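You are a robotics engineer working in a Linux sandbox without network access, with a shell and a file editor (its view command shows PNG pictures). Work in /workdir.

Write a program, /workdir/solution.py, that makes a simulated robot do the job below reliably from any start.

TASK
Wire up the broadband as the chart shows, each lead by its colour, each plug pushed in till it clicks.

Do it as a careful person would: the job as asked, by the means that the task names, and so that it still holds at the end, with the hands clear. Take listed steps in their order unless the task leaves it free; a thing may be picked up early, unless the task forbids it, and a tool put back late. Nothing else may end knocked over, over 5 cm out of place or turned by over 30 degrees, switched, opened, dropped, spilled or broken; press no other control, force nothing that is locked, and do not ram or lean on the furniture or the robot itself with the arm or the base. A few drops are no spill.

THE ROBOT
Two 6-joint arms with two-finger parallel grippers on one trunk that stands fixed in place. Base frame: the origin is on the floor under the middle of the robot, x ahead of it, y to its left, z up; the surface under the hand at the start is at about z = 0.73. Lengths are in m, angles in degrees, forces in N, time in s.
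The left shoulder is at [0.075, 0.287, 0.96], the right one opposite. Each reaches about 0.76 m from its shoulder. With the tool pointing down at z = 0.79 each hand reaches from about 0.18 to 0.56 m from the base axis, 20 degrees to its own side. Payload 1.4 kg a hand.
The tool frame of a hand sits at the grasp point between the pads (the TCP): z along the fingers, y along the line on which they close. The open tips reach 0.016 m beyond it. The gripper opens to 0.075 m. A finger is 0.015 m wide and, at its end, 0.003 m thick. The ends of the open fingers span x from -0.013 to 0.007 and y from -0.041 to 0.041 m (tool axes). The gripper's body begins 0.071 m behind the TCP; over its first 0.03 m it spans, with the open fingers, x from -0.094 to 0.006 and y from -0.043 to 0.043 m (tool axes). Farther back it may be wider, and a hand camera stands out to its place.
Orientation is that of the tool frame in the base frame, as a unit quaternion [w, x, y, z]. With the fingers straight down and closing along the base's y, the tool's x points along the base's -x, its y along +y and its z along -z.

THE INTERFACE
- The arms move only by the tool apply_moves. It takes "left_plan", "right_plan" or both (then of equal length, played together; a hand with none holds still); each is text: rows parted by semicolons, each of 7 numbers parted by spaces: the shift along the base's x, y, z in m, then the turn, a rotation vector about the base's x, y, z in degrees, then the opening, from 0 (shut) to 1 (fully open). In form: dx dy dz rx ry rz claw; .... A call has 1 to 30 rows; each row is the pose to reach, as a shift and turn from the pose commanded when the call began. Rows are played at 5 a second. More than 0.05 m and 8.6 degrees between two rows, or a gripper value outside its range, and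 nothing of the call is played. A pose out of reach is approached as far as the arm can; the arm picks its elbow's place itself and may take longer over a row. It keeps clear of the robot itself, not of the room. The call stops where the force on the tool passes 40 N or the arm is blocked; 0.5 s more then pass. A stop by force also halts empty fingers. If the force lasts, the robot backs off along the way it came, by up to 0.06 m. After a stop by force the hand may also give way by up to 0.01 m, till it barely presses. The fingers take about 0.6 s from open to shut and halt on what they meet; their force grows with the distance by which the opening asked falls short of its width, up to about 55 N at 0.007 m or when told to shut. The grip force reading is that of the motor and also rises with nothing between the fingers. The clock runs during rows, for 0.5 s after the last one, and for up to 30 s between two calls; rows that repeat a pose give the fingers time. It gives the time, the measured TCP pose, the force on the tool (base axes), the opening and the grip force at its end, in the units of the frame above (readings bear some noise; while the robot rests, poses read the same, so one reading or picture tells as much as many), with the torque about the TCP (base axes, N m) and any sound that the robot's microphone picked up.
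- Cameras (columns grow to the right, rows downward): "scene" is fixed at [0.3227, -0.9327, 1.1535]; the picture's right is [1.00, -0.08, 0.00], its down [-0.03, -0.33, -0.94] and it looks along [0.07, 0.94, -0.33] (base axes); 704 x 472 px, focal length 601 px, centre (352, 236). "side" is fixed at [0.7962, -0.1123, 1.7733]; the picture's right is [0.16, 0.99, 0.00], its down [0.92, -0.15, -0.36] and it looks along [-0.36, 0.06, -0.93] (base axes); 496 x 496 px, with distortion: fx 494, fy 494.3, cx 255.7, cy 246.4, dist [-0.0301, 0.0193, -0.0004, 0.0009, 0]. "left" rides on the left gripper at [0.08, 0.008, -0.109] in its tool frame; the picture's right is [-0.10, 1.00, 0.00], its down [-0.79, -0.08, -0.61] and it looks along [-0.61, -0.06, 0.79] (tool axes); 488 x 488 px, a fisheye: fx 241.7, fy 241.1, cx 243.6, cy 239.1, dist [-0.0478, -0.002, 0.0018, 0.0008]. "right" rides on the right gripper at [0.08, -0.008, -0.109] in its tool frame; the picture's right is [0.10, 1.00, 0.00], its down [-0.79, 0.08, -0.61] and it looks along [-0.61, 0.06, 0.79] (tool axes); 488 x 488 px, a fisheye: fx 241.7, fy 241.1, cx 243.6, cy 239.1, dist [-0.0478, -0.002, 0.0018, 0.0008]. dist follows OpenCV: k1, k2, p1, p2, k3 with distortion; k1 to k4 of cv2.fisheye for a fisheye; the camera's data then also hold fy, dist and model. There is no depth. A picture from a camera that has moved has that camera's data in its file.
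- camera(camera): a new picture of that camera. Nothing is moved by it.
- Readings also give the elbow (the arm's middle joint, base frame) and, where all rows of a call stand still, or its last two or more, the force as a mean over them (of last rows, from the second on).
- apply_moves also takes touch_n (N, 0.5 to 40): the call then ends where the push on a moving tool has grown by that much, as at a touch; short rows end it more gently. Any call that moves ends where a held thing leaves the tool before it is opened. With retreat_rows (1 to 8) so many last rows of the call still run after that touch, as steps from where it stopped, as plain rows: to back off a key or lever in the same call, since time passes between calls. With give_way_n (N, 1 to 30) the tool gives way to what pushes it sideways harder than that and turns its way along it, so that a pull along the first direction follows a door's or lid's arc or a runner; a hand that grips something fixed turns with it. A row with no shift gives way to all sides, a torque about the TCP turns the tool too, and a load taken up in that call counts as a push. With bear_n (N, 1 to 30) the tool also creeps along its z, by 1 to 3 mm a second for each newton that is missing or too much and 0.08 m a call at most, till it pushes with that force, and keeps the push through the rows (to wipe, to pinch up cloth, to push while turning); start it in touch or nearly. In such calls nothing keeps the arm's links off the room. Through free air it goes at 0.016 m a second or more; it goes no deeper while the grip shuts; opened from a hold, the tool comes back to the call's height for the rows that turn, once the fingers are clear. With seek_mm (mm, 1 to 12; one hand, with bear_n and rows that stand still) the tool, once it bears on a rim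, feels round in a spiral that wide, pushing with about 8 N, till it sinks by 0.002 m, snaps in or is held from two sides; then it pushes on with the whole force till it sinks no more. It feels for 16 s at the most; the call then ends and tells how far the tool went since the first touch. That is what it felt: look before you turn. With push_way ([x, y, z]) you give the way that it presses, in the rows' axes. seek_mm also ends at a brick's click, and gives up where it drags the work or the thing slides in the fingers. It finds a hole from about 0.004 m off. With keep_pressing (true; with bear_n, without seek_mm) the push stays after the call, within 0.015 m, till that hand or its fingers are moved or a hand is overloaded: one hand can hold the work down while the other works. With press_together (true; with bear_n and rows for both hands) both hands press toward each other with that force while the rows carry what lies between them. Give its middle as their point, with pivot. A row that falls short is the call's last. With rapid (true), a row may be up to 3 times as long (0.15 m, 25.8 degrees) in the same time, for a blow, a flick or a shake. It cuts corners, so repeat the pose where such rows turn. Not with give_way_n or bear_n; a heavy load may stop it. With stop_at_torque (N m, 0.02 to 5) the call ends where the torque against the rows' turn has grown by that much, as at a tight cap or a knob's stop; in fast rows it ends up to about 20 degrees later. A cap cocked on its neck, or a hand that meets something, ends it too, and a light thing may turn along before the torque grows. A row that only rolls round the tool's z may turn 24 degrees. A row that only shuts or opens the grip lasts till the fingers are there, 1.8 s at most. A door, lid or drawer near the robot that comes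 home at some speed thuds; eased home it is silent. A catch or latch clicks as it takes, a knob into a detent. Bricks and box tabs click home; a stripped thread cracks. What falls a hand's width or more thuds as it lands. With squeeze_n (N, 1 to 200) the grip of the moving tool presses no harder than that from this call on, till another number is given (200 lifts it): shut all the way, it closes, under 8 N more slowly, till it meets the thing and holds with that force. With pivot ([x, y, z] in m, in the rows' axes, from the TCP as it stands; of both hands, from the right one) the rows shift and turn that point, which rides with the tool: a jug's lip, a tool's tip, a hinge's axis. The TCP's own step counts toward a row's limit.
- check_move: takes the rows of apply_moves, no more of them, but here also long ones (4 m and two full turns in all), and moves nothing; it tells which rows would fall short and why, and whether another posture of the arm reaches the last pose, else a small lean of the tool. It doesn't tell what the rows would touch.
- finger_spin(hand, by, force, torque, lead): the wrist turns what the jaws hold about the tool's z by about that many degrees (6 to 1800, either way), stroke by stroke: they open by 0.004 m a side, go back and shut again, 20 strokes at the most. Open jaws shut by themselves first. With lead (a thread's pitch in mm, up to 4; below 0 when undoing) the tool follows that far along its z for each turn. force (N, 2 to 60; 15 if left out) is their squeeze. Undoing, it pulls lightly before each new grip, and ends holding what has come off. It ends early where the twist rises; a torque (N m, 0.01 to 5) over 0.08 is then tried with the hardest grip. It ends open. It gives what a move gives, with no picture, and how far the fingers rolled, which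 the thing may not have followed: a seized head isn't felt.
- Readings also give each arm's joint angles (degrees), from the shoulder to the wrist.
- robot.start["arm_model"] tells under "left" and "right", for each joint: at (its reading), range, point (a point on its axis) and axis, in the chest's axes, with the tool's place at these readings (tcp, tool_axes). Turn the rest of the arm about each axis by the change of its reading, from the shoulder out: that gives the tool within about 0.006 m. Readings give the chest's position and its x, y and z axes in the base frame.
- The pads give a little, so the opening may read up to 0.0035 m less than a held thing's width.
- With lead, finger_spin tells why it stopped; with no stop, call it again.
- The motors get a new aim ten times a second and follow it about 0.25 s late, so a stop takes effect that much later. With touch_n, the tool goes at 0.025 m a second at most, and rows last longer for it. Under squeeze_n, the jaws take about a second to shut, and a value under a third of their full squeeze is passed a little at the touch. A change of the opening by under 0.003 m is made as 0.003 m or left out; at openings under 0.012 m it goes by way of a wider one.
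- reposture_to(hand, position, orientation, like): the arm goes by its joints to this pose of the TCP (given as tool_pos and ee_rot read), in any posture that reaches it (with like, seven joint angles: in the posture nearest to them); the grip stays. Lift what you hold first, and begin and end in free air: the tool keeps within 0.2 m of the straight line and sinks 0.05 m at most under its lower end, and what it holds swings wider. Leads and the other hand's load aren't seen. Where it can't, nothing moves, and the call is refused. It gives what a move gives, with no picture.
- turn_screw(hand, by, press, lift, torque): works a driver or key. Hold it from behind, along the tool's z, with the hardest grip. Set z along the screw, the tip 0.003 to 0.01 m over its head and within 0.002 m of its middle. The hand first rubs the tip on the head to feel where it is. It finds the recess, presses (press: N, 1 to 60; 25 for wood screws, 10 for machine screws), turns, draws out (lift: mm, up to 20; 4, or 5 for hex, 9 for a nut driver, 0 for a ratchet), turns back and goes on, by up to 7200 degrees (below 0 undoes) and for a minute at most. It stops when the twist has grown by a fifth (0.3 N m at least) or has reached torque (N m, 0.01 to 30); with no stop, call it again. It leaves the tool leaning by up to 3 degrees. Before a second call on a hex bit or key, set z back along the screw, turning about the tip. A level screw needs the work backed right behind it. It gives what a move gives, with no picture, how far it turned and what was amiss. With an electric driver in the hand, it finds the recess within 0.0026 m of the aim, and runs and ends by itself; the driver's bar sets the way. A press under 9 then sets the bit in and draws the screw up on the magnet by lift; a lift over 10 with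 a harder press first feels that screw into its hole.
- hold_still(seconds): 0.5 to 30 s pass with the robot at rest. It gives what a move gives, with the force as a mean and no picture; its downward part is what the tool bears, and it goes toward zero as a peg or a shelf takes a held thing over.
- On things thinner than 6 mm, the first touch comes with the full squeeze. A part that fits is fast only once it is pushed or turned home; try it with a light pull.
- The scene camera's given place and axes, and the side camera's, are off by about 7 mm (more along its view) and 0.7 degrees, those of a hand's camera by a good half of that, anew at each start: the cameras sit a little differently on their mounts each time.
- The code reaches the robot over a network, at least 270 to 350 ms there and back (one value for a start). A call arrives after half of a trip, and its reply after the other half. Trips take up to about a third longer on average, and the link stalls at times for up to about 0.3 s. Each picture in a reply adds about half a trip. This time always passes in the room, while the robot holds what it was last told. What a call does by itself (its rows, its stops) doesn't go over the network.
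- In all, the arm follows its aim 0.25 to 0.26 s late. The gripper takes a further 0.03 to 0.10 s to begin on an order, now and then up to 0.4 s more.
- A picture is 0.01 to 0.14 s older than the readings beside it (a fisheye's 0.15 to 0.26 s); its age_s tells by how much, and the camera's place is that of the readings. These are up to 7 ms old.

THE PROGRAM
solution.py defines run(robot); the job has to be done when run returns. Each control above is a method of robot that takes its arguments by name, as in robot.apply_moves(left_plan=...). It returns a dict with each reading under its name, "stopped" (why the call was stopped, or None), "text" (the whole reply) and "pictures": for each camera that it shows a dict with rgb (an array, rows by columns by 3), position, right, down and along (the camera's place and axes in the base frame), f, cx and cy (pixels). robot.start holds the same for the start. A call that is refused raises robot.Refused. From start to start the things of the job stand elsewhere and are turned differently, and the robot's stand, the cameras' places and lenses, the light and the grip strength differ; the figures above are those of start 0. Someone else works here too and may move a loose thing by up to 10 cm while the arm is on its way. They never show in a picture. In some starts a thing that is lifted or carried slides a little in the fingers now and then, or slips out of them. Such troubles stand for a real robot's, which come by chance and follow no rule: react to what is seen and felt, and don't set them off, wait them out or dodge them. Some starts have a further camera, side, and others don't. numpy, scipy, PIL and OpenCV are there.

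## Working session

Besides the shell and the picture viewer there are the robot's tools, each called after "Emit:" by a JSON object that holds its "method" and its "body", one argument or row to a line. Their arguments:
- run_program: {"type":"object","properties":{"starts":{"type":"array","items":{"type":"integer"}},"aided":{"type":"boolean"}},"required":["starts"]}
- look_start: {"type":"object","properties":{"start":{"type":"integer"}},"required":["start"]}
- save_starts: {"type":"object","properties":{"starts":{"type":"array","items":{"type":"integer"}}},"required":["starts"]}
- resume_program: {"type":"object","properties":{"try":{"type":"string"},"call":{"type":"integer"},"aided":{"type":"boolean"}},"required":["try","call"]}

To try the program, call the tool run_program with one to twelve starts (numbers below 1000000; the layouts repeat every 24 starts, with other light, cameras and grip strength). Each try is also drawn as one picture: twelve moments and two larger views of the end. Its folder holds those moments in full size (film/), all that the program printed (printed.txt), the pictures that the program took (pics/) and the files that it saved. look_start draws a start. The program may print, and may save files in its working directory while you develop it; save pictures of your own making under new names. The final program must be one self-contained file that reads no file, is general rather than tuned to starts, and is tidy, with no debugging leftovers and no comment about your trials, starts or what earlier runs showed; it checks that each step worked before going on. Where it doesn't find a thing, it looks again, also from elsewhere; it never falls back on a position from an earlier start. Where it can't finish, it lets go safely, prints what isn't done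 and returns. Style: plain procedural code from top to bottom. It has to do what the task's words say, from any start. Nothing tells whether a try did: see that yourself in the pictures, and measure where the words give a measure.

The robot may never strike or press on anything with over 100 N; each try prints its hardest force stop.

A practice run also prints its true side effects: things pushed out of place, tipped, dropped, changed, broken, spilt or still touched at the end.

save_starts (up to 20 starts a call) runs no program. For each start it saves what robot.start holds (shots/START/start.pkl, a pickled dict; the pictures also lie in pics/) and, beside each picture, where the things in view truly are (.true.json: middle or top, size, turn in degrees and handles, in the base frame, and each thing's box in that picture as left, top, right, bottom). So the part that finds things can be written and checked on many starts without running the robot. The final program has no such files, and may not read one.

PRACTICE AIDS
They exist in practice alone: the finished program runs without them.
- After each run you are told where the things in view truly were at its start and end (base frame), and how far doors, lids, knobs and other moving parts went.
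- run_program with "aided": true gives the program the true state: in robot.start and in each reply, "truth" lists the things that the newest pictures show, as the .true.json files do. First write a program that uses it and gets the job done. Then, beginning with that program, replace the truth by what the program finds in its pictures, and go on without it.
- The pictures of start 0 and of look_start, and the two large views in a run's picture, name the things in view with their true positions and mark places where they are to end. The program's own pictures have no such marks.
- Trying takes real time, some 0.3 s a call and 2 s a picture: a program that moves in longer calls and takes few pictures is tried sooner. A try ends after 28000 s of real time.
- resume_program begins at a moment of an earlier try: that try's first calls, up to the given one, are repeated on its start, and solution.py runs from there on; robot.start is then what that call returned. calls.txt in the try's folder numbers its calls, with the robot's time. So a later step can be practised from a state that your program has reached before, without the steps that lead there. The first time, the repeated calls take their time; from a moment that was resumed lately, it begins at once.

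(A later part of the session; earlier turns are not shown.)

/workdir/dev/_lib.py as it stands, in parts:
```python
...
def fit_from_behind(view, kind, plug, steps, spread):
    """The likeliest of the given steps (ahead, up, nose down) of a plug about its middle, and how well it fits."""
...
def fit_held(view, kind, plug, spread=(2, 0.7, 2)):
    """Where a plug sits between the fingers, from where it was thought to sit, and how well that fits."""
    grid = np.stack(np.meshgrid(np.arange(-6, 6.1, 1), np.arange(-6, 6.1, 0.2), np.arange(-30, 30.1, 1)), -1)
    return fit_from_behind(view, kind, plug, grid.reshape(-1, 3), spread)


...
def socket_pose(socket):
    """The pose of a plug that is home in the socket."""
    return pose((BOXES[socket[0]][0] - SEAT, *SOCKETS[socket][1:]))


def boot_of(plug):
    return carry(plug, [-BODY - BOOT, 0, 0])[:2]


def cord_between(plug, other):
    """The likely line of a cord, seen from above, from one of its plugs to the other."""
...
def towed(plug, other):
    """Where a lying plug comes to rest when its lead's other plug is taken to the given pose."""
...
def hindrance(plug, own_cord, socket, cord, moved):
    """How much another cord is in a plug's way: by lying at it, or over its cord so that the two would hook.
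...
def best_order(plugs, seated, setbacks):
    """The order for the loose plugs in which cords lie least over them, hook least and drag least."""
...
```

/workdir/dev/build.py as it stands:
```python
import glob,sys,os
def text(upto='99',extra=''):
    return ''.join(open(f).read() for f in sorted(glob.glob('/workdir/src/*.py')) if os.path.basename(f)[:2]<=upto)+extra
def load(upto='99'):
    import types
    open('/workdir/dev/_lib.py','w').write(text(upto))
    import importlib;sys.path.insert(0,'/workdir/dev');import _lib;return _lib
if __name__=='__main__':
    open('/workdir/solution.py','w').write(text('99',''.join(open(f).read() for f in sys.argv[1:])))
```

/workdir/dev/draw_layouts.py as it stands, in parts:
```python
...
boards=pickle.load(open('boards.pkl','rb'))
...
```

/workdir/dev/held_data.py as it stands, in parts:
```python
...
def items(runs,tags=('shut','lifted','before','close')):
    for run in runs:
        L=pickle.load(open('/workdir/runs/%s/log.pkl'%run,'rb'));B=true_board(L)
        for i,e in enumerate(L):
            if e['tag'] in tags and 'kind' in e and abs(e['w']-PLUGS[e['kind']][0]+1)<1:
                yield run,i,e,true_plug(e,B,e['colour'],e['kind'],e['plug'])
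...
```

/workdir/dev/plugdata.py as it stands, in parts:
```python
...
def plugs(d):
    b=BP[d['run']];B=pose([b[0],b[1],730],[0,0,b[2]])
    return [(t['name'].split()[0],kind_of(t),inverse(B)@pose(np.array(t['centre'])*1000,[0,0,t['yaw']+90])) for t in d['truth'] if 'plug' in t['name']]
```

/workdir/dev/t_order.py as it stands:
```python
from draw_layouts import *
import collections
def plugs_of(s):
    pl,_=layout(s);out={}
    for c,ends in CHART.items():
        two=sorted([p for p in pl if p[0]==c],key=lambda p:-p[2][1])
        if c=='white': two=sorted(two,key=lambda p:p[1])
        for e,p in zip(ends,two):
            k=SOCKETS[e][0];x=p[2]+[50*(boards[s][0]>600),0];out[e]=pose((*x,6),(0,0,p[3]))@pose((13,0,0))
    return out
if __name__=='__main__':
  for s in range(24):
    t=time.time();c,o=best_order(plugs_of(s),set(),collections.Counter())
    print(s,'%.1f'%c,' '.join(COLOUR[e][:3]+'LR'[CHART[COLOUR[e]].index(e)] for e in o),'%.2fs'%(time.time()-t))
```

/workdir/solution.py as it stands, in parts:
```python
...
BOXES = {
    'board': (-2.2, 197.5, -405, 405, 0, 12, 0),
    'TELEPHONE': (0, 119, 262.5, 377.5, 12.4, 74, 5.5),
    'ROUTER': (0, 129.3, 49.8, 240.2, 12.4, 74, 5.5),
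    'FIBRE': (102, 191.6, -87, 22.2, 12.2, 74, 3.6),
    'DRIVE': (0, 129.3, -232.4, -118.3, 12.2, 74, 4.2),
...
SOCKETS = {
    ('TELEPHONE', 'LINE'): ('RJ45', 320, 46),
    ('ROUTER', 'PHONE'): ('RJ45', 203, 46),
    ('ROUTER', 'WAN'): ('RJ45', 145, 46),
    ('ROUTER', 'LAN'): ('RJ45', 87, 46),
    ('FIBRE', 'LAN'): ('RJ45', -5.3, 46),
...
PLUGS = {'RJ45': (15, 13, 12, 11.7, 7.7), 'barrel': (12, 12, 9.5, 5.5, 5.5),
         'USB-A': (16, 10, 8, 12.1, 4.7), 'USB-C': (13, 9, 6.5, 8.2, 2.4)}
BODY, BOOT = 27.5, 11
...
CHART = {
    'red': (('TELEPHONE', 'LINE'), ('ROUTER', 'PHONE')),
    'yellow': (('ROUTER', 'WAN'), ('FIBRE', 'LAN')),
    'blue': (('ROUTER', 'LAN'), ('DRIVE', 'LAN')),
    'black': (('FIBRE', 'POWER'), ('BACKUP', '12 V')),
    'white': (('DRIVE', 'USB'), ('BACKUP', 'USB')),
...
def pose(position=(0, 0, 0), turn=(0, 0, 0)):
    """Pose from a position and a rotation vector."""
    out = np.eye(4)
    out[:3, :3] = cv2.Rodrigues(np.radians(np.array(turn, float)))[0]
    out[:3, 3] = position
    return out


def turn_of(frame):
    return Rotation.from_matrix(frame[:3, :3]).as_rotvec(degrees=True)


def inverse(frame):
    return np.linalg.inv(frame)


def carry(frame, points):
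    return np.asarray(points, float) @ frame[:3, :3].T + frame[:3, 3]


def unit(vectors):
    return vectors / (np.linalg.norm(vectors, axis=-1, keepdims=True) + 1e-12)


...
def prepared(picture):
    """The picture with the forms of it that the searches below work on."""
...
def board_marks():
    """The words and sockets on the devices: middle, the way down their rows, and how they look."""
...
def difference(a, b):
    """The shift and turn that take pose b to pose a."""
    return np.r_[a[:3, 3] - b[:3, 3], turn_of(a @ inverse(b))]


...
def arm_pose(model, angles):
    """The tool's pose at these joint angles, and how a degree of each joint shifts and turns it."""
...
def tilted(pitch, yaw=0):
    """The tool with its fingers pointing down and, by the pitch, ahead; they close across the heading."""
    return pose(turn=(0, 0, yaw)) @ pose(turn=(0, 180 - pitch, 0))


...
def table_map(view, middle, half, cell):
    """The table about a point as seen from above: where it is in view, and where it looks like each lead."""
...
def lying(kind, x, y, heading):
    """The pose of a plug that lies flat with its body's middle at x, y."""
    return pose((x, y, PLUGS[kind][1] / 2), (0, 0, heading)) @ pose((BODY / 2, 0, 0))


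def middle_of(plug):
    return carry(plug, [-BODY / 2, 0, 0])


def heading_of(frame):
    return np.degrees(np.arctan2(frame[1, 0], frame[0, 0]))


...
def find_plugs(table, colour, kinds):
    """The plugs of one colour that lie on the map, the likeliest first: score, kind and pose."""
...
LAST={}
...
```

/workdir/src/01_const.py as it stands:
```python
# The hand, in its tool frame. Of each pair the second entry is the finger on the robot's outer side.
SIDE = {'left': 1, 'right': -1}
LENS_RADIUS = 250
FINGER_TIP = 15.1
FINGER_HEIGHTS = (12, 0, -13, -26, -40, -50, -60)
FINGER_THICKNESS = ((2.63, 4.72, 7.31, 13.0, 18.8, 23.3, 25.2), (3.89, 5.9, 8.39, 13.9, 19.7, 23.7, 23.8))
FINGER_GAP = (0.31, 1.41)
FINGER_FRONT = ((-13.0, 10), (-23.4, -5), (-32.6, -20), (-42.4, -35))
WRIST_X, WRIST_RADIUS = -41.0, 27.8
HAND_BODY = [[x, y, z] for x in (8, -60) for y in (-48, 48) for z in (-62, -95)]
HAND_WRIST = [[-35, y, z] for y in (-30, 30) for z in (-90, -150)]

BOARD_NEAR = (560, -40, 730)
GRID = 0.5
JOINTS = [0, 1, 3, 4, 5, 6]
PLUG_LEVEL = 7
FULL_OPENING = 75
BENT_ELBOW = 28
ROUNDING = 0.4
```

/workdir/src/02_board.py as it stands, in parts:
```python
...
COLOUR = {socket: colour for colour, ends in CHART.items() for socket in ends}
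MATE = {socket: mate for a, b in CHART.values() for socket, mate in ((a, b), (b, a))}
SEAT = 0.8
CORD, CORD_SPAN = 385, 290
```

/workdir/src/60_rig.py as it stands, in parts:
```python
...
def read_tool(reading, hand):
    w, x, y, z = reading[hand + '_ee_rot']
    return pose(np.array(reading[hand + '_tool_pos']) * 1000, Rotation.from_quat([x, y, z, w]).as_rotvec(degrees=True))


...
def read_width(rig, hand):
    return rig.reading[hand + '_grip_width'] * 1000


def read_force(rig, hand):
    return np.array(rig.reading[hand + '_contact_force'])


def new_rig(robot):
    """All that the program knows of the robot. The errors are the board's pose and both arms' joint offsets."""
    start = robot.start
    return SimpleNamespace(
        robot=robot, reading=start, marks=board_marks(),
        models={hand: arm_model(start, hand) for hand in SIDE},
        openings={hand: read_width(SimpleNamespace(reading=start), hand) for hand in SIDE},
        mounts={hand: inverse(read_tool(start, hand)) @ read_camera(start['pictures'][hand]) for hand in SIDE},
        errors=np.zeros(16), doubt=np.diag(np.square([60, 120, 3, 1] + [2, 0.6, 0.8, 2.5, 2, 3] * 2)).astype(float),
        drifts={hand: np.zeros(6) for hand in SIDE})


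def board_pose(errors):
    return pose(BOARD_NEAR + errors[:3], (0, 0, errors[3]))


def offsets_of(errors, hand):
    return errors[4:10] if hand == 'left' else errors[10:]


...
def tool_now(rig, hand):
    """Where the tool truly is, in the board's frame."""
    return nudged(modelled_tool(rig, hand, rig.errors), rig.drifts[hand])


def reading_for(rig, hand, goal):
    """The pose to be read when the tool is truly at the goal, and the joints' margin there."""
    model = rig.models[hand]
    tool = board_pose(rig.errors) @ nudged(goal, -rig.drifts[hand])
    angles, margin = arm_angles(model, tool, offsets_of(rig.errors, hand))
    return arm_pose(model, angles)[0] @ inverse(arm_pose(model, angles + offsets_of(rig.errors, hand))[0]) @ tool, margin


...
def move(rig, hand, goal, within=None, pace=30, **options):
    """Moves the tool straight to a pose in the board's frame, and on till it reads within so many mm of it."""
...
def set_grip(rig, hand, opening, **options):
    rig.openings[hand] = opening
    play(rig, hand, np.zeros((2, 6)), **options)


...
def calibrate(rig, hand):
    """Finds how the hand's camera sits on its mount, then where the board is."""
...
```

```bash
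cd /workdir && cat > src/80_work.py <<'E'


# ---------------------------------------------------------------- reach and room

def grasp_pose(plug, pitch, yaw=0):
    """The tool astride a plug's body, with its fingertips level with the plug's underside if that lies flat."""
    lowest = 7 * abs(np.sin(np.radians(pitch))) + FINGER_TIP * np.cos(np.radians(pitch))
    tool = pose(middle_of(plug), (0, 0, heading_of(plug) + yaw)) @ pose((-min(8.5, pitch / 3), 0, 0)) @ tilted(pitch)
    tool[2, 3] = lowest
    return tool


def room_for(rig, hand, tool, width):
    """The joints' margin at a pose of the tool; below zero also where the hand would meet something fixed."""
    fingers = [[x, side * (width / 2 + out), z, 1] for side in (1, -1)
               for x, out, z in ((7, 2, 14), (-8, 2, 14), (7, 8, -13), (-23, 4, -5), (-33, 4, -20), (7, 19, -40), (-45, 4, -40), (-58, 4, -60))]
    balls = np.array(fingers + HAND_BALLS)
    middles, radii = carry(tool, balls[:, :3]), balls[:, 3]
    boxes = np.array(list(BOXES.values()))[:, :6].reshape(-1, 1, 3, 2)
    gaps = np.linalg.norm(middles - np.clip(middles, boxes[..., 0], boxes[..., 1]), axis=2).min(0)
    stand = (carry(board_pose(rig.errors), middles)[:, 0] - radii < STAND_FRONT) & (middles[:, 2] - radii < STAND_TOP)
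    if (gaps < radii).any() or (middles[:, 1] + radii > LEFT_BOUND).any() or stand.any() or (middles[:, 2] < radii - 3).any():
        return -1
    return reading_for(rig, hand, tool)[1]


def plan_grasp(rig, plug, kind, goal, pitches, yaw=0):
    """A hand and a pitch with which a lying plug can be taken and brought to the goal; None if there is none."""
    for least in (8, 3):
        for pitch in pitches:
            tool, width = grasp_pose(plug, pitch, yaw), PLUGS[kind][0]
            margins = {hand: min(room_for(rig, hand, tool, width + PLAY), room_for(rig, hand, goal @ inverse(plug) @ tool, width)) for hand in SIDE}
            able = [hand for hand in SIDE if margins[hand] > least]
            if able:
                return max(able, key=lambda hand: margins[hand] + 10 * (hand == rig.active)), pitch
    return None


def rise(rig, hand, level=CRUISE):
    tool = tool_now(rig, hand)
    if tool[2, 3] < level - 12:
        move(rig, hand, pose((0, 0, level - tool[2, 3])) @ tool, pace=20)
    tool = tool_now(rig, hand)
    if tool[0, 3] > -15 and tool[2, 3] < 170:
        move(rig, hand, pose((-25 - tool[0, 3], 0, 0)) @ tool)


def ahead_of_base(rig, x):
    return x - board_pose(rig.errors)[0, 3]


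def park(rig, hand):
    rise(rig, hand, 150)
    move(rig, hand, pose((ahead_of_base(rig, 350), 370 * SIDE[hand], 220)) @ tilted(15), pace=48)


def take_turn(rig, hand):
    """Gives the room over the table to this hand."""
    if rig.active not in (None, hand):
        park(rig, rig.active)
    rig.active = hand


# ---------------------------------------------------------------- finding the plugs

def survey(rig, job):
    """Looks the table over and gives each open socket a lying plug of its colour."""
    sightings, number = [], job.surveys
    job.surveys += 1
    colours = sorted({COLOUR[socket] for socket in SOCKETS if socket not in job.seated})
    for hand in sorted(SIDE, key=lambda hand: hand != rig.active):
        take_turn(rig, hand)
        rise(rig, hand)
        rig.openings[hand] = FULL_OPENING
        for y in SIDE[hand] * (np.array([100, 330]) + (0, -50, 30)[number % 3]):
            move(rig, hand, pose((ahead_of_base(rig, (400, 450, 370)[number % 3]), y, 185)) @ tilted(20), pace=48)
            table = table_map(look(rig, hand), [-160, y], [170, 200], 1.0)
            for colour in colours:
                kinds = [SOCKETS[socket][0] for socket in CHART[colour]]
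                sightings += [(score - abs(middle_of(plug)[1] - y) / 3000, colour, plug, scores[-1] - scores[0])
                              for score, _, plug, scores in find_plugs(table, colour, list(dict.fromkeys(kinds))) if score > 0.5]
    for colour in colours:
        found, sockets = [], [socket for socket in CHART[colour] if socket not in job.seated]
        for _, _, plug, width in sorted((seen for seen in sightings if seen[1] == colour), key=lambda seen: -seen[0]):
            if len(found) < len(sockets) and all(np.linalg.norm(middle_of(plug) - middle_of(other)) > 15 for other, _ in found):
                found.append((plug, width))
        found.sort(key=lambda seen: seen[1] if colour == 'white' else -seen[0][1, 3])
        for socket in sockets:
            job.plugs.pop(socket, None)
        job.plugs.update(zip(sockets, (plug for plug, _ in found)))


def inspect(rig, job, socket, hand, pitch):
    """Looks at a socket's plug from above; gives how far it lay from where it was expected, or None if it isn't there."""
    kind, expected = SOCKETS[socket][0], job.plugs[socket]
    take_turn(rig, hand)
    rise(rig, hand)
    rig.openings[hand] = PLUGS[kind][0] + PLAY
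    tool = grasp_pose(expected, min(pitch, 33))
    tool[2, 3] = CRUISE
    if room_for(rig, hand, tool, 0) < 2:
        tool = pose((min(tool[0, 3], -70), min(tool[1, 3], 400), 130)) @ tilted(15)
    move(rig, hand, tool, pace=45)
    table = table_map(look(rig, hand), middle_of(expected), [130, 130], 0.7)
    mate = None if MATE[socket] in job.seated else job.plugs.get(MATE[socket])
    found = [(np.linalg.norm(middle_of(plug) - middle_of(expected)) - 100 * score, plug)
             for score, _, plug, _ in find_plugs(table, COLOUR[socket], [kind])
             if score > 0.45 and (mate is None or np.linalg.norm(middle_of(plug) - middle_of(mate)) > 12)]
    if not found:
        return None
    job.plugs[socket] = min(found, key=lambda seen: seen[0])[1]
    return np.abs(difference(job.plugs[socket], expected)).max()


# ---------------------------------------------------------------- taking, carrying and pushing home

def holds(rig, hand, kind):
    """Whether the fingers are as far apart as this kind of plug is wide."""
    return abs(read_width(rig, hand) + PAD_GIVE - PLUGS[kind][0]) < 0.8


def pick_up(rig, hand, plug, kind, tool):
    """Sets the fingertips on the table astride the plug and grips it; gives its pose in the tool's frame, or None."""
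    move(rig, hand, pose((0, 0, 20)) @ tool, 1.5)
    move(rig, hand, pose((0, 0, -1.5)) @ tool, pace=10)
    set_grip(rig, hand, 0)
    if not holds(rig, hand, kind):
        return None
    tool = tool_now(rig, hand)
    tool[2, 3] -= np.clip(carry(tool, [[7, 0, FINGER_TIP], [-8, 0, FINGER_TIP]])[:, 2].min(), -3, 1)
    held = inverse(tool) @ plug
    return pose((held[0, 3], 0, held[2, 3])) @ inverse(tilted(np.degrees(np.arctan2(-tool[:2, 2] @ unit(tool[:2, 0]), -tool[2, 2]))))


def hand_view(rig, hand, view):
    return {'picture': view['picture'], 'camera': rig.mounts[hand]}


def let_go(rig, hand, kind):
    set_grip(rig, hand, PLUGS[kind][0] + 12)
    tool = tool_now(rig, hand)
    move(rig, hand, pose((-15, 0, max(CRUISE - tool[2, 3], 0))) @ tool, pace=15)


def press(rig, hand, socket, travel, force):
    """Pushes the held plug straight ahead, by the travel and with up to the force, and eases off again.
    The joints are springs, so each is led beyond its place by just what its share of the push bends it."""
    model, angles = rig.models[hand], np.array(rig.reading[hand + '_joint angles'])[JOINTS]
    tool, axes = tool_now(rig, hand), board_pose(rig.errors)[:3, :3]
    slopes = arm_pose(model, angles + offsets_of(rig.errors, hand))[1]
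    lever = axes @ (socket_pose(socket)[:3, 3] - tool[:3, 3])
    torques = (np.degrees(slopes[:3]).T @ axes[:, 0] + slopes[3:].T @ np.cross(lever, axes[:, 0])) / 1000
    way = unit(difference(reading_for(rig, hand, pose((10, 0, 0)) @ tool)[0], reading_for(rig, hand, tool)[0])[:3])
    forces = np.r_[0, 0.5, 1, 2, 3, np.arange(4.5, force, 2), force, np.arange(force - 3.7, 0, -3.7), 0, 0]
    depths = travel * np.minimum(np.arange(1, len(forces) + 1) / 9, 1)
    start = arm_pose(model, angles)[0]
    play(rig, hand, [difference(pose(way * depth) @ arm_pose(model, angles + np.degrees(push * torques / STIFFNESS))[0], start)
                     for depth, push in zip(depths, forces)])
    return any(line.startswith('heard') and ('snap' in line or 'click' in line) for line in rig.reading['text'].splitlines())


def push_home(rig, hand, socket, held):
    """Brings the held plug before its socket, aims and pushes; again a little off the aim till it clicks."""
    kind, home = SOCKETS[socket][0], socket_pose(socket)
    nose = PLUGS[kind][2]

    def tool_at(gap, left=0, up=0):
        return home @ pose((SEAT - nose - gap, left, up)) @ inverse(held)

    for x in sorted({min(tool_at(30)[0, 3], -40), tool_at(30)[0, 3]}):
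        over = tool_at(30)
        over[[0, 2], 3] = x, CRUISE
        if move(rig, hand, over, pace=25):
            return False
    for attempt, (left, up) in enumerate(AIMS):
        if move(rig, hand, tool_at(30, 0, -3), pace=15) or not holds(rig, hand, kind):
            return False
        fitted, score = fit_held(hand_view(rig, hand, look(rig, hand)), kind, held)
        change = inverse(held) @ fitted
        if score > 4 and (abs(carry(change, [nose, 0, 0])[2]) > 1.6 or abs(turn_of(change)[1]) > 3.5):
            held = fitted
        if room_for(rig, hand, tool_at(SEAT - nose), PLUGS[kind][0]) < 0:
            return False
        for _ in range(3):
            move(rig, hand, tool_at(4, left, up), 0.6, 15)
            look(rig, hand)
            miss = carry(inverse(home) @ tool_now(rig, hand) @ held, [nose, 0, 0]) - [0, left, up]
            if np.linalg.norm(miss[1:]) < 0.6:
                break
        if press(rig, hand, socket, nose - miss[0], FORCES[0]) or press(rig, hand, socket, 0, FORCES[1]):
            return True
    move(rig, hand, tool_at(30), pace=15)
    return False


def is_home(view, socket):
    """How far out of its socket a plug seems to stand, and how plainly it shows."""
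    steps = np.outer(np.arange(-9, 3.1, 0.25), [1, 0, 0])
    plug, score = fit_from_behind(view, SOCKETS[socket][0], socket_pose(socket), steps, (4, 1, 1))
    return socket_pose(socket)[0, 3] - plug[0, 3], score


def free_spots(job, socket):
    """Places where a plug could be laid to be taken anew, the best first."""
    kind, plug = SOCKETS[socket][0], job.plugs[socket]
    places = {end: socket_pose(end) for end in job.seated} | job.plugs
    cords = [cord_between(places[a], places[b]) for a, b in CHART.values() if socket not in (a, b) and a in places and b in places]
    mate = places.get(MATE[socket], plug)
    heading = heading_of(plug) - np.clip(heading_of(plug), -90, 90)
    spots = [lying(kind, x, y, heading) for x in (-70, -100, -130, -160) for y in range(-400, 381, 20)]

    def cost(spot):
        return (np.linalg.norm(spot[:2, 3] - plug[:2, 3]) / 100 + abs(spot[1, 3] - SOCKETS[socket][1]) / 300
                + max(np.linalg.norm(boot_of(spot) - boot_of(mate)) - CORD_SPAN, 0) / 10
                + 4 * np.exp(-(np.linalg.norm(spot[:2, 3] - mate[:2, 3]) / 50) ** 2) * (mate is not plug)
                + sum(hindrance(spot, cord_between(spot, mate)[:2], socket, cord, (False, False)) for cord in cords))

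    return sorted(spots, key=cost)[:30]


def lay_down(rig, hand, kind, held, spot):
    """Puts the held plug on the table at the spot."""
    tool = spot @ inverse(held)
    rise(rig, hand)
    move(rig, hand, pose((0, 0, CRUISE - tool[2, 3])) @ tool, pace=25)
    move(rig, hand, pose((0, 0, 2)) @ tool, pace=15)
    let_go(rig, hand, kind)


def shift_plug(rig, job, socket):
    """Lays a plug that cannot be brought straight to its socket where it can."""
    kind, plug = SOCKETS[socket][0], job.plugs[socket]
    for spot in free_spots(job, socket):
        if abs(heading_of(spot)) < 1 and not plan_grasp(rig, spot, kind, socket_pose(socket), PITCHES[::2]):
            continue
        for yaw in (0, 180):
            plan = plan_grasp(rig, plug, kind, spot, (24, 12, 0), yaw)
            if plan:
                hand, pitch = plan
                if inspect(rig, job, socket, hand, 20) is None:
                    return 'lost'
                tool = grasp_pose(job.plugs[socket], pitch, yaw)
                move(rig, hand, pose((0, 0, CRUISE - tool[2, 3])) @ tool)
                if pick_up(rig, hand, job.plugs[socket], kind, tool) is None:
                    let_go(rig, hand, kind)
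                    return 'not gripped'
                lay_down(rig, hand, kind, inverse(tool) @ job.plugs[socket], spot)
                job.plugs[socket] = spot
                return 'shifted'
    return 'out of reach'


def wire(rig, job, socket):
    """One try at bringing a socket's plug home; gives how it ended."""
    kind = SOCKETS[socket][0]
    for _ in range(3):
        plan = plan_grasp(rig, job.plugs[socket], kind, socket_pose(socket), PITCHES)
        hand, pitch = plan or ('left' if job.plugs[socket][1, 3] > 0 else 'right', 10)
        surprise = inspect(rig, job, socket, hand, pitch)
        if surprise is None:
            return 'lost'
        if surprise < 15:
            break
    plug = job.plugs[socket]
    if not plan:
        return shift_plug(rig, job, socket)
    held = pick_up(rig, hand, plug, kind, grasp_pose(plug, pitch))
    if held is None:
        let_go(rig, hand, kind)
        return 'not gripped'
    fitted, score = fit_held(hand_view(rig, hand, {'picture': snap(rig, hand)}), kind, held, (3, 0.3, 0.7))
    held = fitted if score > 4 else held
    rise(rig, hand)
    if not push_home(rig, hand, socket, held):
        if read_width(rig, hand) < 3:
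            let_go(rig, hand, kind)
            return 'lost'
        job.plugs[socket] = lying(kind, -80, SOCKETS[socket][1], 0)
        job.plugs[socket] = free_spots(job, socket)[0]
        lay_down(rig, hand, kind, held, job.plugs[socket])
        return 'no click'
    let_go(rig, hand, kind)
    is_home(look(rig, hand), socket)
    job.seated.add(socket)
    del job.plugs[socket]
    if MATE[socket] in job.plugs:
        job.plugs[MATE[socket]] = towed(job.plugs[MATE[socket]], socket_pose(socket))
    return 'home'


def run(robot):
    rig = new_rig(robot)
    job = SimpleNamespace(plugs={}, seated=set(), setbacks=collections.Counter(), surveys=0)
    for hand in ('right', 'left'):
        take_turn(rig, hand)
        calibrate(rig, hand)
    work(rig, job)


def work(rig, job):
    outcome = None
    for _ in range(24):
        if len(job.seated) == len(SOCKETS):
            break
        if outcome == 'lost' or not job.plugs:
            survey(rig, job)
        order = best_order(job.plugs, job.seated, job.setbacks)[1]
        if order:
            outcome = wire(rig, job, order[0])
            job.setbacks[order[0]] += 2 * (outcome not in ('home', 'shifted'))
    park(rig, rig.active)
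E
cat >> src/01_const.py <<'E'
STIFFNESS = np.array([80, 80, 80, 10, 10, 10])
HAND_BALLS = [[80, 0, -109, 24], [-41, 0, -150, 40], [-41, 0, -230, 50]] + [[x, y, -85, 15] for x in (-8, -45, -80) for y in (-35, 35)]
STAND_FRONT, STAND_TOP, LEFT_BOUND = 205, 90, 500
CRUISE = 100
PLAY = 16
PAD_GIVE = 1.0
PITCHES = (36, 39, 42, 33, 45, 30, 48, 51)
AIMS = ((0, 0), (0, 1.3), (0, -1.3), (1.2, 0), (-1.2, 0), (0, 2.5), (0, -2.5))
FORCES = (20, 28)
E
sed -i "s/robot=robot, reading=start, marks=board_marks(),/robot=robot, reading=start, marks=board_marks(), active=None,/" src/60_rig.py
cat > dev/hooks.py <<'E'


# ================= development hooks
import pickle, time, os, sys, traceback, copy
np.set_printoptions(precision=2, suppress=True, linewidth=250, legacy='1.25')
LOG=[];TXT=open('log.txt','w');CALLS=[0];LAST={};CUR={}
def say(*a):
    print('[%d %.0fs]'%(CALLS[0],CUR['rig'].reading['time_s'] if 'rig' in CUR else 0),*a,file=TXT,flush=True)
_look,_play=look,play
def state_of(rig): return copy.deepcopy({k:x for k,x in vars(rig).items() if k not in('robot','reading','marks')})
def true_board():
    b=np.array(BOARD_NEAR[:2])+CUR['rig'].errors[:2]
    return CUR.get('TB',pose((round((b[0]-11.3)/50)*50+11.3,round((b[1]-20)/50)*50+20,730)))
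def true_plug(colour,kind,near):
    B=true_board();T=[t for t in LAST.get('truth') or [] if t['name']==colour+' plug']
    if not T: return None
    t=min(T,key=lambda t:np.linalg.norm(carry(inverse(B),np.array(t['centre'])*1000)-middle_of(near)))
    yaw=(t['yaw']+90-heading_of(near)+90)%180-90+heading_of(near)
    return pose(carry(inverse(B),np.array(t['centre'])*1000),(0,0,yaw))@pose(turn=(0,90-t['tilt'],0))@pose((-(PLUGS[kind][2]-BODY-BOOT)/2,0,0))
def versus(plug,socket=None):
    s=socket or CUR['socket'];k=SOCKETS[s][0];tp=true_plug(COLOUR[s],k,plug)
    if tp is None: return ''
    a=inverse(plug)@tp
    return 'true-est nose %s pitch/yaw %s'%(carry(a,[PLUGS[k][2],0,0])-[PLUGS[k][2],0,0],turn_of(a)[1:])
def snap(rig,hand):
    r=rig.robot.camera(camera=hand);CALLS[0]+=1;LAST['truth']=r.get('truth');LAST['raw']=r['pictures'][hand]
    f=sys._getframe(1);tag=f.f_code.co_name if f.f_code.co_name!='look' else sys._getframe(3).f_code.co_name
    LOG.append(dict(call=CALLS[0],tag=tag,h=hand,pic=LAST['raw'],truth=LAST['truth'],T=tool_now(rig,hand)@rig.mounts[hand],M=rig.mounts[hand].copy(),w=read_width(rig,hand),socket=CUR.get('socket'),r={k:x for k,x in rig.reading.items() if k not in('pictures','truth','arm_model')},state=state_of(rig)))
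    return prepared(r['pictures'][hand])
def look(rig,hand,*a,**k):
    before=tool_now(rig,hand);v=_look(rig,hand,*a,**k);now=tool_now(rig,hand)
    LOG[-1].update(T=v['camera'],n=v['marks'],state=state_of(rig))
    say('LOOK #%d'%(len(LOG)-1),LOG[-1]['tag'],hand,'marks',v['marks'],'tool',now[:3,3],'corr',difference(now,before),'sd',np.sqrt(np.diag(v['covariance'])))
    return v
def play(rig,hand,steps,**o):
    CUR['rig']=rig;CUR['hand']=hand
    a=read_tool(rig.reading,hand);s=_play(rig,hand,steps,**o);CALLS[0]+=1;r=rig.reading
    extra=[l for l in r['text'].split('\n') if not l.startswith(('left','right','time_s','chest','stops so far'))]
    f=sys._getframe(1)
    while f.f_code.co_name in('shift','move'): f=f.f_back
    say('  mv',f.f_code.co_name,hand[0],len(steps),np.array(steps[-1],float),'short',np.array(steps[-1])-difference(read_tool(r,hand),a),'F',read_force(rig,hand),'w %.1f/%.0f g%.0f'%(read_width(rig,hand),rig.openings[hand],r[hand+'_grip_force']),o or '',extra or '')
    return s
def wrap(name,before=None,after=None):
    if name not in globals(): return
    f=globals()[name]
    def g(*a,**k):
        if before: before(*a,**k)
        out=f(*a,**k)
        if after: after(out,*a,**k)
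        return out
    globals()[name]=g
def brief(p): return '%s %.0f'%(middle_of(p)[:2].round(),heading_of(p))
def b_wire(rig,job,s):
    CUR['socket']=s;say('==== WIRE',COLOUR[s],s,brief(job.plugs[s]))
    pickle.dump((CALLS[0],state_of(rig),job,rig.reading|{'pictures':None}),open('state_%d.pkl'%CALLS[0],'wb'))
wrap('wire',b_wire,lambda o,rig,job,s:say('==== RESULT',COLOUR[s],s,o))
wrap('survey',None,lambda o,rig,job:[say('SEEN',COLOUR[s],s,brief(p)) for s,p in job.plugs.items()])
wrap('inspect',None,lambda o,rig,job,s,h,p:(LOG[-1].update(plug=job.plugs.get(s)),say('INSPECT',h,p,o,brief(job.plugs[s]),versus(job.plugs[s]))))
wrap('best_order',None,lambda o,*a:say('ORDER %.1f'%o[0],' '.join(COLOUR[e][:3]+'LR'[CHART[COLOUR[e]].index(e)] for e in o[1])))
def a_fit(o,view,kind,held,*a):
    t=LOG[-1]['T']@inverse(LOG[-1]['M']);c=inverse(held)@o[0];LOG[-1].update(plug=t@held,kind=kind,colour=COLOUR[CUR['socket']],held=held,fitted=o[0])
    say('HELD #%d score %.1f change'%(len(LOG)-1,o[1]),carry(c,[PLUGS[kind][2],0,0])[::2]-[PLUGS[kind][2],0],'%.0f'%turn_of(c)[1],'prior:',versus(t@held),'fit:',versus(t@o[0]))
wrap('fit_held',None,a_fit)
def b_press(rig,hand,s,travel,force):
    CUR['x0']=tool_now(rig,hand)[:3,3];k=SOCKETS[s][0];tp=true_plug(COLOUR[s],k,socket_pose(s))
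    CUR['nose']=None if tp is None or not travel else (carry(tp,[PLUGS[k][2],0,0])-socket_pose(s)[:3,3],turn_of(tp)[1:])
wrap('press',b_press,lambda o,rig,hand,s,travel,force:say('PRESS',SOCKETS[s][0],o,'travel %.1f'%travel,force,'went',tool_now(rig,hand)[:3,3]-CUR['x0'],'true nose',CUR['nose']))
wrap('is_home',None,lambda o,v,s:(LOG[-1].update(plug=socket_pose(s)),say('HOME?',s,np.array(o),versus(socket_pose(s),s))))
def dump(): pickle.dump(LOG,open('log.pkl','wb'))
_run=run
def run(robot):
    try:
        if 'RESUME' in globals():
            CALLS[0],state,job,reading=pickle.load(open('/workdir/runs/%s/state_%d.pkl'%RESUME,'rb'))
            rig=SimpleNamespace(robot=robot,reading=robot.start if 'left_tool_pos' in robot.start else reading,marks=board_marks(),**state);CUR['rig']=rig
            globals().get('experiment',work)(rig,job)
        else: _run(robot)
    except Exception: say(traceback.format_exc())
    say('END');dump()
E
python dev/build.py dev/hooks.py && python -c "
import os;os.chdir('/tmp');exec(open('/workdir/solution.py').read())"
cat > dev/t_reach.py <<'E'
from t_order import *
class Rb: pass
for s in range(24):
    rb=Rb();rb.start=pickle.load(open('/workdir/shots/%d/start.pkl'%s,'rb'));rig=new_rig(rb);b=boards[s];rig.errors[:2]=np.array([min(b[0],561),b[1]])-BOARD_NEAR[:2]
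    P=plugs_of(s);t=time.time();out=[]
    for e,p in P.items():
        pl=plan_grasp(rig,p,SOCKETS[e][0],socket_pose(e),PITCHES);out.append(COLOUR[e][:3]+'LR'[CHART[COLOUR[e]].index(e)]+':'+('%s%d'%(pl[0][0],pl[1]) if pl else '---'))
    print(s,*out,'%.1f'%(time.time()-t))
E
cd dev && python t_reach.py
```

```text
0 redL:l36 redR:l36 yelL:l36 yelR:r42 bluL:l36 bluR:r36 blaL:r36 blaR:r36 whiL:r36 whiR:r36 0.3
1 redL:l36 redR:l36 yelL:l36 yelR:r36 bluL:l36 bluR:r36 blaL:r36 blaR:r36 whiL:r36 whiR:r36 0.2
2 redL:l36 redR:l36 yelL:l36 yelR:r36 bluL:l36 bluR:r36 blaL:r36 blaR:r36 whiL:r36 whiR:r36 0.2
3 redL:l36 redR:l36 yelL:l36 yelR:r42 bluL:l36 bluR:r36 blaL:r36 blaR:r36 whiL:r36 whiR:r36 0.3
4 redL:l36 redR:l36 yelL:l36 yelR:r42 bluL:l36 bluR:r36 blaL:r36 blaR:r36 whiL:r36 whiR:r36 0.2
5 redL:l36 redR:l36 yelL:l36 yelR:r42 bluL:l36 bluR:r36 blaL:r36 blaR:r36 whiL:r36 whiR:r36 0.2
6 redL:l36 redR:l36 yelL:l36 yelR:r42 bluL:l36 bluR:r36 blaL:r36 blaR:r36 whiL:r36 whiR:r36 0.3
7 redL:l36 redR:l36 yelL:l36 yelR:l45 bluL:l36 bluR:r36 blaL:r42 blaR:r36 whiL:r36 whiR:r36 0.4
8 redL:l36 redR:l36 yelL:l36 yelR:l45 bluL:l36 bluR:r36 blaL:r42 blaR:r36 whiL:r36 whiR:r36 0.3
9 redL:l36 redR:l36 yelL:l36 yelR:r36 bluL:l36 bluR:r36 blaL:r36 blaR:r36 whiL:r36 whiR:r36 0.2
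10 redL:l36 redR:l36 yelL:l36 yelR:l39 bluL:l36 bluR:l39 blaL:--- blaR:--- whiL:r36 whiR:r36 0.6
11 redL:l36 redR:l36 yelL:l36 yelR:r42 bluL:l36 bluR:r36 blaL:r36 blaR:r36 whiL:r36 whiR:r36 0.3
12 redL:l36 redR:l36 yelL:l36 yelR:r36 bluL:l36 bluR:r36 blaL:r36 blaR:r36 whiL:r36 whiR:r36 0.2
13 redL:l36 redR:--- yelL:l36 yelR:r36 bluL:l36 bluR:r36 blaL:r36 blaR:r36 whiL:r36 whiR:r36 0.3
14 redL:--- redR:l36 yelL:l36 yelR:r42 bluL:l36 bluR:r36 blaL:r36 blaR:r36 whiL:r36 whiR:r36 0.4
15 redL:l36 redR:l36 yelL:l36 yelR:r42 bluL:l36 bluR:r36 blaL:r36 blaR:r36 whiL:r36 whiR:r36 0.3
16 redL:l36 redR:l36 yelL:l36 yelR:l36 bluL:l36 bluR:l36 blaL:l36 blaR:r36 whiL:r36 whiR:r36 0.2
17 redL:l36 redR:l36 yelL:l36 yelR:r36 bluL:l36 bluR:r36 blaL:r36 blaR:r36 whiL:r36 whiR:r36 0.2
18 redL:l36 redR:l36 yelL:l36 yelR:l45 bluL:l36 bluR:r39 blaL:r42 blaR:r36 whiL:r36 whiR:r36 0.4
19 redL:l36 redR:l36 yelL:l36 yelR:r36 bluL:--- bluR:--- blaL:r36 blaR:r36 whiL:r36 whiR:r36 0.4
20 redL:l36 redR:l36 yelL:l36 yelR:r42 bluL:l36 bluR:r33 blaL:r36 blaR:r36 whiL:r36 whiR:r36 0.3
21 redL:l36 redR:l36 yelL:l36 yelR:r42 bluL:l36 bluR:r36 blaL:r36 blaR:r36 whiL:r36 whiR:r36 0.2
22 redL:l36 redR:l36 yelL:l36 yelR:r42 bluL:l36 bluR:r36 blaL:r36 blaR:r36 whiL:r36 whiR:r36 0.3
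23 redL:l36 redR:l36 yelL:l36 yelR:l45 bluL:l36 bluR:r39 blaL:r42 blaR:r36 whiL:r36 whiR:r36 0.4
```

```bash
cd /workdir && ls -la . src dev && wc -l src/*.py && cat src/00_head.py src/01_const.py src/02_board.py
```

```text
.:
total 104
drwxr-xr-x  9 agent agent  4096 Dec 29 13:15 .
drwxr-xr-x 22 root  root   4096 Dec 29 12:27 ..
drwxr-xr-x  2 agent agent  4096 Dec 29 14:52 dev
drwxr-xr-x  2 agent agent  4096 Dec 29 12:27 pics
drwxr-xr-x 20 agent agent  4096 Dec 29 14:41 runs
drwxr-xr-x 26 agent agent  4096 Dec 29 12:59 shots
-rw-r--r--  1 agent agent 69115 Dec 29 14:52 solution.py
drwxr-xr-x  2 agent agent  4096 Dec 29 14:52 src
drwxr-xr-x  3 agent agent  4096 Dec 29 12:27 start0
drwxr-xr-x  2 agent agent  4096 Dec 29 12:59 view

dev:
total 108512
drwxr-xr-x 2 agent agent      4096 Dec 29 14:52 .
drwxr-xr-x 9 agent agent      4096 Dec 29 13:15 ..
-rw-r--r-- 1 agent agent 110887953 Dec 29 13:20 DB.pkl
-rw-r--r-- 1 agent agent      1047 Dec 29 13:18 P.pkl
-rw-r--r-- 1 agent agent     63750 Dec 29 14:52 _lib.py
-rw-r--r-- 1 agent agent      1608 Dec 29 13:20 arm.py
-rw-r--r-- 1 agent agent      3874 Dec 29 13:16 ba.py
-rw-r--r-- 1 agent agent      1717 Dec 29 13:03 base0.py
-rw-r--r-- 1 agent agent       286 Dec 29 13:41 boards.pkl
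-rw-r--r-- 1 agent agent       469 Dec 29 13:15 build.py
-rw-r--r-- 1 agent agent      2205 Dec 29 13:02 camlib.py
-rw-r--r-- 1 agent agent       792 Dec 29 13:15 common.py
-rw-r--r-- 1 agent agent      1493 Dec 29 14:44 draw_layouts.py
-rw-r--r-- 1 agent agent      2124 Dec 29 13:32 e1.py
-rw-r--r-- 1 agent agent      1166 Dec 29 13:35 e2.py
-rw-r--r-- 1 agent agent      1320 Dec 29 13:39 e3.py
-rw-r--r-- 1 agent agent      5005 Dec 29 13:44 e4.py
-rw-r--r-- 1 agent agent      2009 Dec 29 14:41 e5.py
-rw-r--r-- 1 agent agent       605 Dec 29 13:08 g1.py
-rw-r--r-- 1 agent agent      4471 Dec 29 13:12 grip.pkl
-rw-r--r-- 1 agent agent      1583 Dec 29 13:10 gripba.py
-rw-r--r-- 1 agent agent      4190 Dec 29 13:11 gripba2.py
-rw-r--r-- 1 agent agent      1889 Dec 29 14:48 held_data.py
-rw-r--r-- 1 agent agent      5365 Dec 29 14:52 hooks.py
-rw-r--r-- 1 agent agent       605 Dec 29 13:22 layouts.py
-rw-r--r-- 1 agent agent       780 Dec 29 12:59 mont.py
-rw-r--r-- 1 agent agent       589 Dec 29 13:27 plugdata.py
-rw-r--r-- 1 agent agent      1866 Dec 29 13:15 t_board.py
-rw-r--r-- 1 agent agent      1526 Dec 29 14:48 t_held.py
-rw-r--r-- 1 agent agent       515 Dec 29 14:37 t_k.py
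-rw-r--r-- 1 agent agent       573 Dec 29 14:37 t_k2.py
-rw-r--r-- 1 agent agent       617 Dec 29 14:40 t_k3.py
-rw-r--r-- 1 agent agent       638 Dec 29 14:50 t_order.py
-rw-r--r-- 1 agent agent       898 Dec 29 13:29 t_plugs.py
-rw-r--r-- 1 agent agent       500 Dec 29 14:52 t_reach.py
-rw-r--r-- 1 agent agent      2031 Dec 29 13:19 tex.py
-rw-r--r-- 1 agent agent       688 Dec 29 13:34 views.py

src:
total 96
drwxr-xr-x 2 agent agent  4096 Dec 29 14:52 .
drwxr-xr-x 9 agent agent  4096 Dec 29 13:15 ..
-rw-r--r-- 1 agent agent   635 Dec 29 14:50 00_head.py
-rw-r--r-- 1 agent agent  1151 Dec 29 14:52 01_const.py
-rw-r--r-- 1 agent agent  2595 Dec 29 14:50 02_board.py
-rw-r--r-- 1 agent agent  1318 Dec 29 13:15 03_font.py
-rw-r--r-- 1 agent agent  5000 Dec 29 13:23 10_geom.py
-rw-r--r-- 1 agent agent  3772 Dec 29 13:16 20_hand.py
-rw-r--r-- 1 agent agent 10332 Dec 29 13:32 30_board.py
-rw-r--r-- 1 agent agent  2337 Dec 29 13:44 40_arm.py
-rw-r--r-- 1 agent agent  7132 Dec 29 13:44 50_plugs.py
-rw-r--r-- 1 agent agent  3449 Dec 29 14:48 55_held.py
-rw-r--r-- 1 agent agent  6674 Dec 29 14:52 60_rig.py
-rw-r--r-- 1 agent agent  4617 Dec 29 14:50 70_order.py
-rw-r--r-- 1 agent agent 14738 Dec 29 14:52 80_work.py
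   16 src/00_head.py
   28 src/01_const.py
   47 src/02_board.py
   26 src/03_font.py
  115 src/10_geom.py
   70 src/20_hand.py
  176 src/30_board.py
   48 src/40_arm.py
  125 src/50_plugs.py
   53 src/55_held.py
  142 src/60_rig.py
   97 src/70_order.py
  311 src/80_work.py
 1254 total
"""Wires up the broadband: five leads, ten plugs, each pushed home in the socket that the chart gives it.

Lengths are in mm, angles in degrees and poses are 4 x 4 matrices. The arms' readings are some degrees off, so
every picture of a hand camera is matched with a model of the board that carries the devices, and all aiming
is done in the board's frame: x into the sockets, y to the left, z up, the origin on the table.
"""
import collections
import functools
import itertools
from types import SimpleNamespace

import cv2
import numpy as np
from scipy.ndimage import gaussian_filter1d
from scipy.spatial.transform import Rotation

# The hand, in its tool frame. Of each pair the second entry is the finger on the robot's outer side.
SIDE = {'left': 1, 'right': -1}
LENS_RADIUS = 250
FINGER_TIP = 15.1
FINGER_HEIGHTS = (12, 0, -13, -26, -40, -50, -60)
FINGER_THICKNESS = ((2.63, 4.72, 7.31, 13.0, 18.8, 23.3, 25.2), (3.89, 5.9, 8.39, 13.9, 19.7, 23.7, 23.8))
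FINGER_GAP = (0.31, 1.41)
FINGER_FRONT = ((-13.0, 10), (-23.4, -5), (-32.6, -20), (-42.4, -35))
WRIST_X, WRIST_RADIUS = -41.0, 27.8
HAND_BODY = [[x, y, z] for x in (8, -60) for y in (-48, 48) for z in (-62, -95)]
HAND_WRIST = [[-35, y, z] for y in (-30, 30) for z in (-90, -150)]

BOARD_NEAR = (560, -40, 730)
GRID = 0.5
JOINTS = [0, 1, 3, 4, 5, 6]
PLUG_LEVEL = 7
FULL_OPENING = 75
BENT_ELBOW = 28
ROUNDING = 0.4
STIFFNESS = np.array([80, 80, 80, 10, 10, 10])
HAND_BALLS = [[80, 0, -109, 24], [-41, 0, -150, 40], [-41, 0, -230, 50]] + [[x, y, -85, 15] for x in (-8, -45, -80) for y in (-35, 35)]
STAND_FRONT, STAND_TOP, LEFT_BOUND = 205, 90, 500
CRUISE = 100
PLAY = 16
PAD_GIVE = 1.0
PITCHES = (36, 39, 42, 33, 45, 30, 48, 51)
AIMS = ((0, 0), (0, 1.3), (0, -1.3), (1.2, 0), (-1.2, 0), (0, 2.5), (0, -2.5))
FORCES = (20, 28)
# The board and its devices as rounded boxes: x from, x to, y from, y to, z from, z to, edge radius.
BOXES = {
    'board': (-2.2, 197.5, -405, 405, 0, 12, 0),
    'TELEPHONE': (0, 119, 262.5, 377.5, 12.4, 74, 5.5),
    'ROUTER': (0, 129.3, 49.8, 240.2, 12.4, 74, 5.5),
    'FIBRE': (102, 191.6, -87, 22.2, 12.2, 74, 3.6),
    'DRIVE': (0, 129.3, -232.4, -118.3, 12.2, 74, 4.2),
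    'BACKUP': (0, 126.3, -377.2, -263, 12.8, 74, 3.6),
}
DARK_DEVICES = ('TELEPHONE', 'ROUTER', 'DRIVE')
# Sockets by device and label: kind and y. All are at one height.
SOCKETS = {
    ('TELEPHONE', 'LINE'): ('RJ45', 320, 46),
    ('ROUTER', 'PHONE'): ('RJ45', 203, 46),
    ('ROUTER', 'WAN'): ('RJ45', 145, 46),
    ('ROUTER', 'LAN'): ('RJ45', 87, 46),
    ('FIBRE', 'LAN'): ('RJ45', -5.3, 46),
    ('FIBRE', 'POWER'): ('barrel', -59.3, 46),
    ('DRIVE', 'LAN'): ('RJ45', -147.2, 46),
    ('DRIVE', 'USB'): ('USB-C', -203.2, 46),
    ('BACKUP', '12 V'): ('barrel', -292, 46),
    ('BACKUP', 'USB'): ('USB-A', -348, 46),
}
HOLES = {'RJ45': (12.9, 8.9), 'barrel': (6.7, 6.7), 'USB-C': (9.4, 3.4), 'USB-A': (13.3, 5.9)}
# Printed words: device, face, text, y, z on a front or x on a top, and type size.
PRINT = [(d, 'front', t, y+0.2, 63.4, {'LINE':11.45,'LAN':11.45,'POWER':10.9}.get(t,11.1)) for (d, t), (k, y, z) in SOCKETS.items()] + [
    (d, 'top', t, y+0.2, BOXES[d][0] + 11.3, {'PHONE': 11.4, 'POWER': 10.7,'USB':13.5,'12 V':13.6}.get(t, 14.1)) for (d, t), (k, y, z) in SOCKETS.items()] + [
    ('TELEPHONE', 'top', 'TELEPHONE', 320.2, 35.6, 11.45), ('ROUTER', 'top', 'ROUTER', 145.1, 35.6, 16.85), ('FIBRE', 'top', 'FIBRE', -31.7, 137.6, 20.8),
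    ('DRIVE', 'top', 'DRIVE', -175.1, 35.6, 21.05), ('BACKUP', 'top', 'BACKUP', -319.9, 35.6, 16.2)]

# Plugs, in their own frame (x ahead, the origin in the body's front face): the body's width and height,
# then the nose's length, width and height.
PLUGS = {'RJ45': (15, 13, 12, 11.7, 7.7), 'barrel': (12, 12, 9.5, 5.5, 5.5),
         'USB-A': (16, 10, 8, 12.1, 4.7), 'USB-C': (13, 9, 6.5, 8.2, 2.4)}
BODY, BOOT = 27.5, 11
# The chart: each lead's colour and its two sockets.
CHART = {
    'red': (('TELEPHONE', 'LINE'), ('ROUTER', 'PHONE')),
    'yellow': (('ROUTER', 'WAN'), ('FIBRE', 'LAN')),
    'blue': (('ROUTER', 'LAN'), ('DRIVE', 'LAN')),
    'black': (('FIBRE', 'POWER'), ('BACKUP', '12 V')),
    'white': (('DRIVE', 'USB'), ('BACKUP', 'USB')),
}
COLOUR = {socket: colour for colour, ends in CHART.items() for socket in ends}
MATE = {socket: mate for a, b in CHART.values() for socket, mate in ((a, b), (b, a))}
SEAT = 0.8
CORD, CORD_SPAN = 385, 290
```

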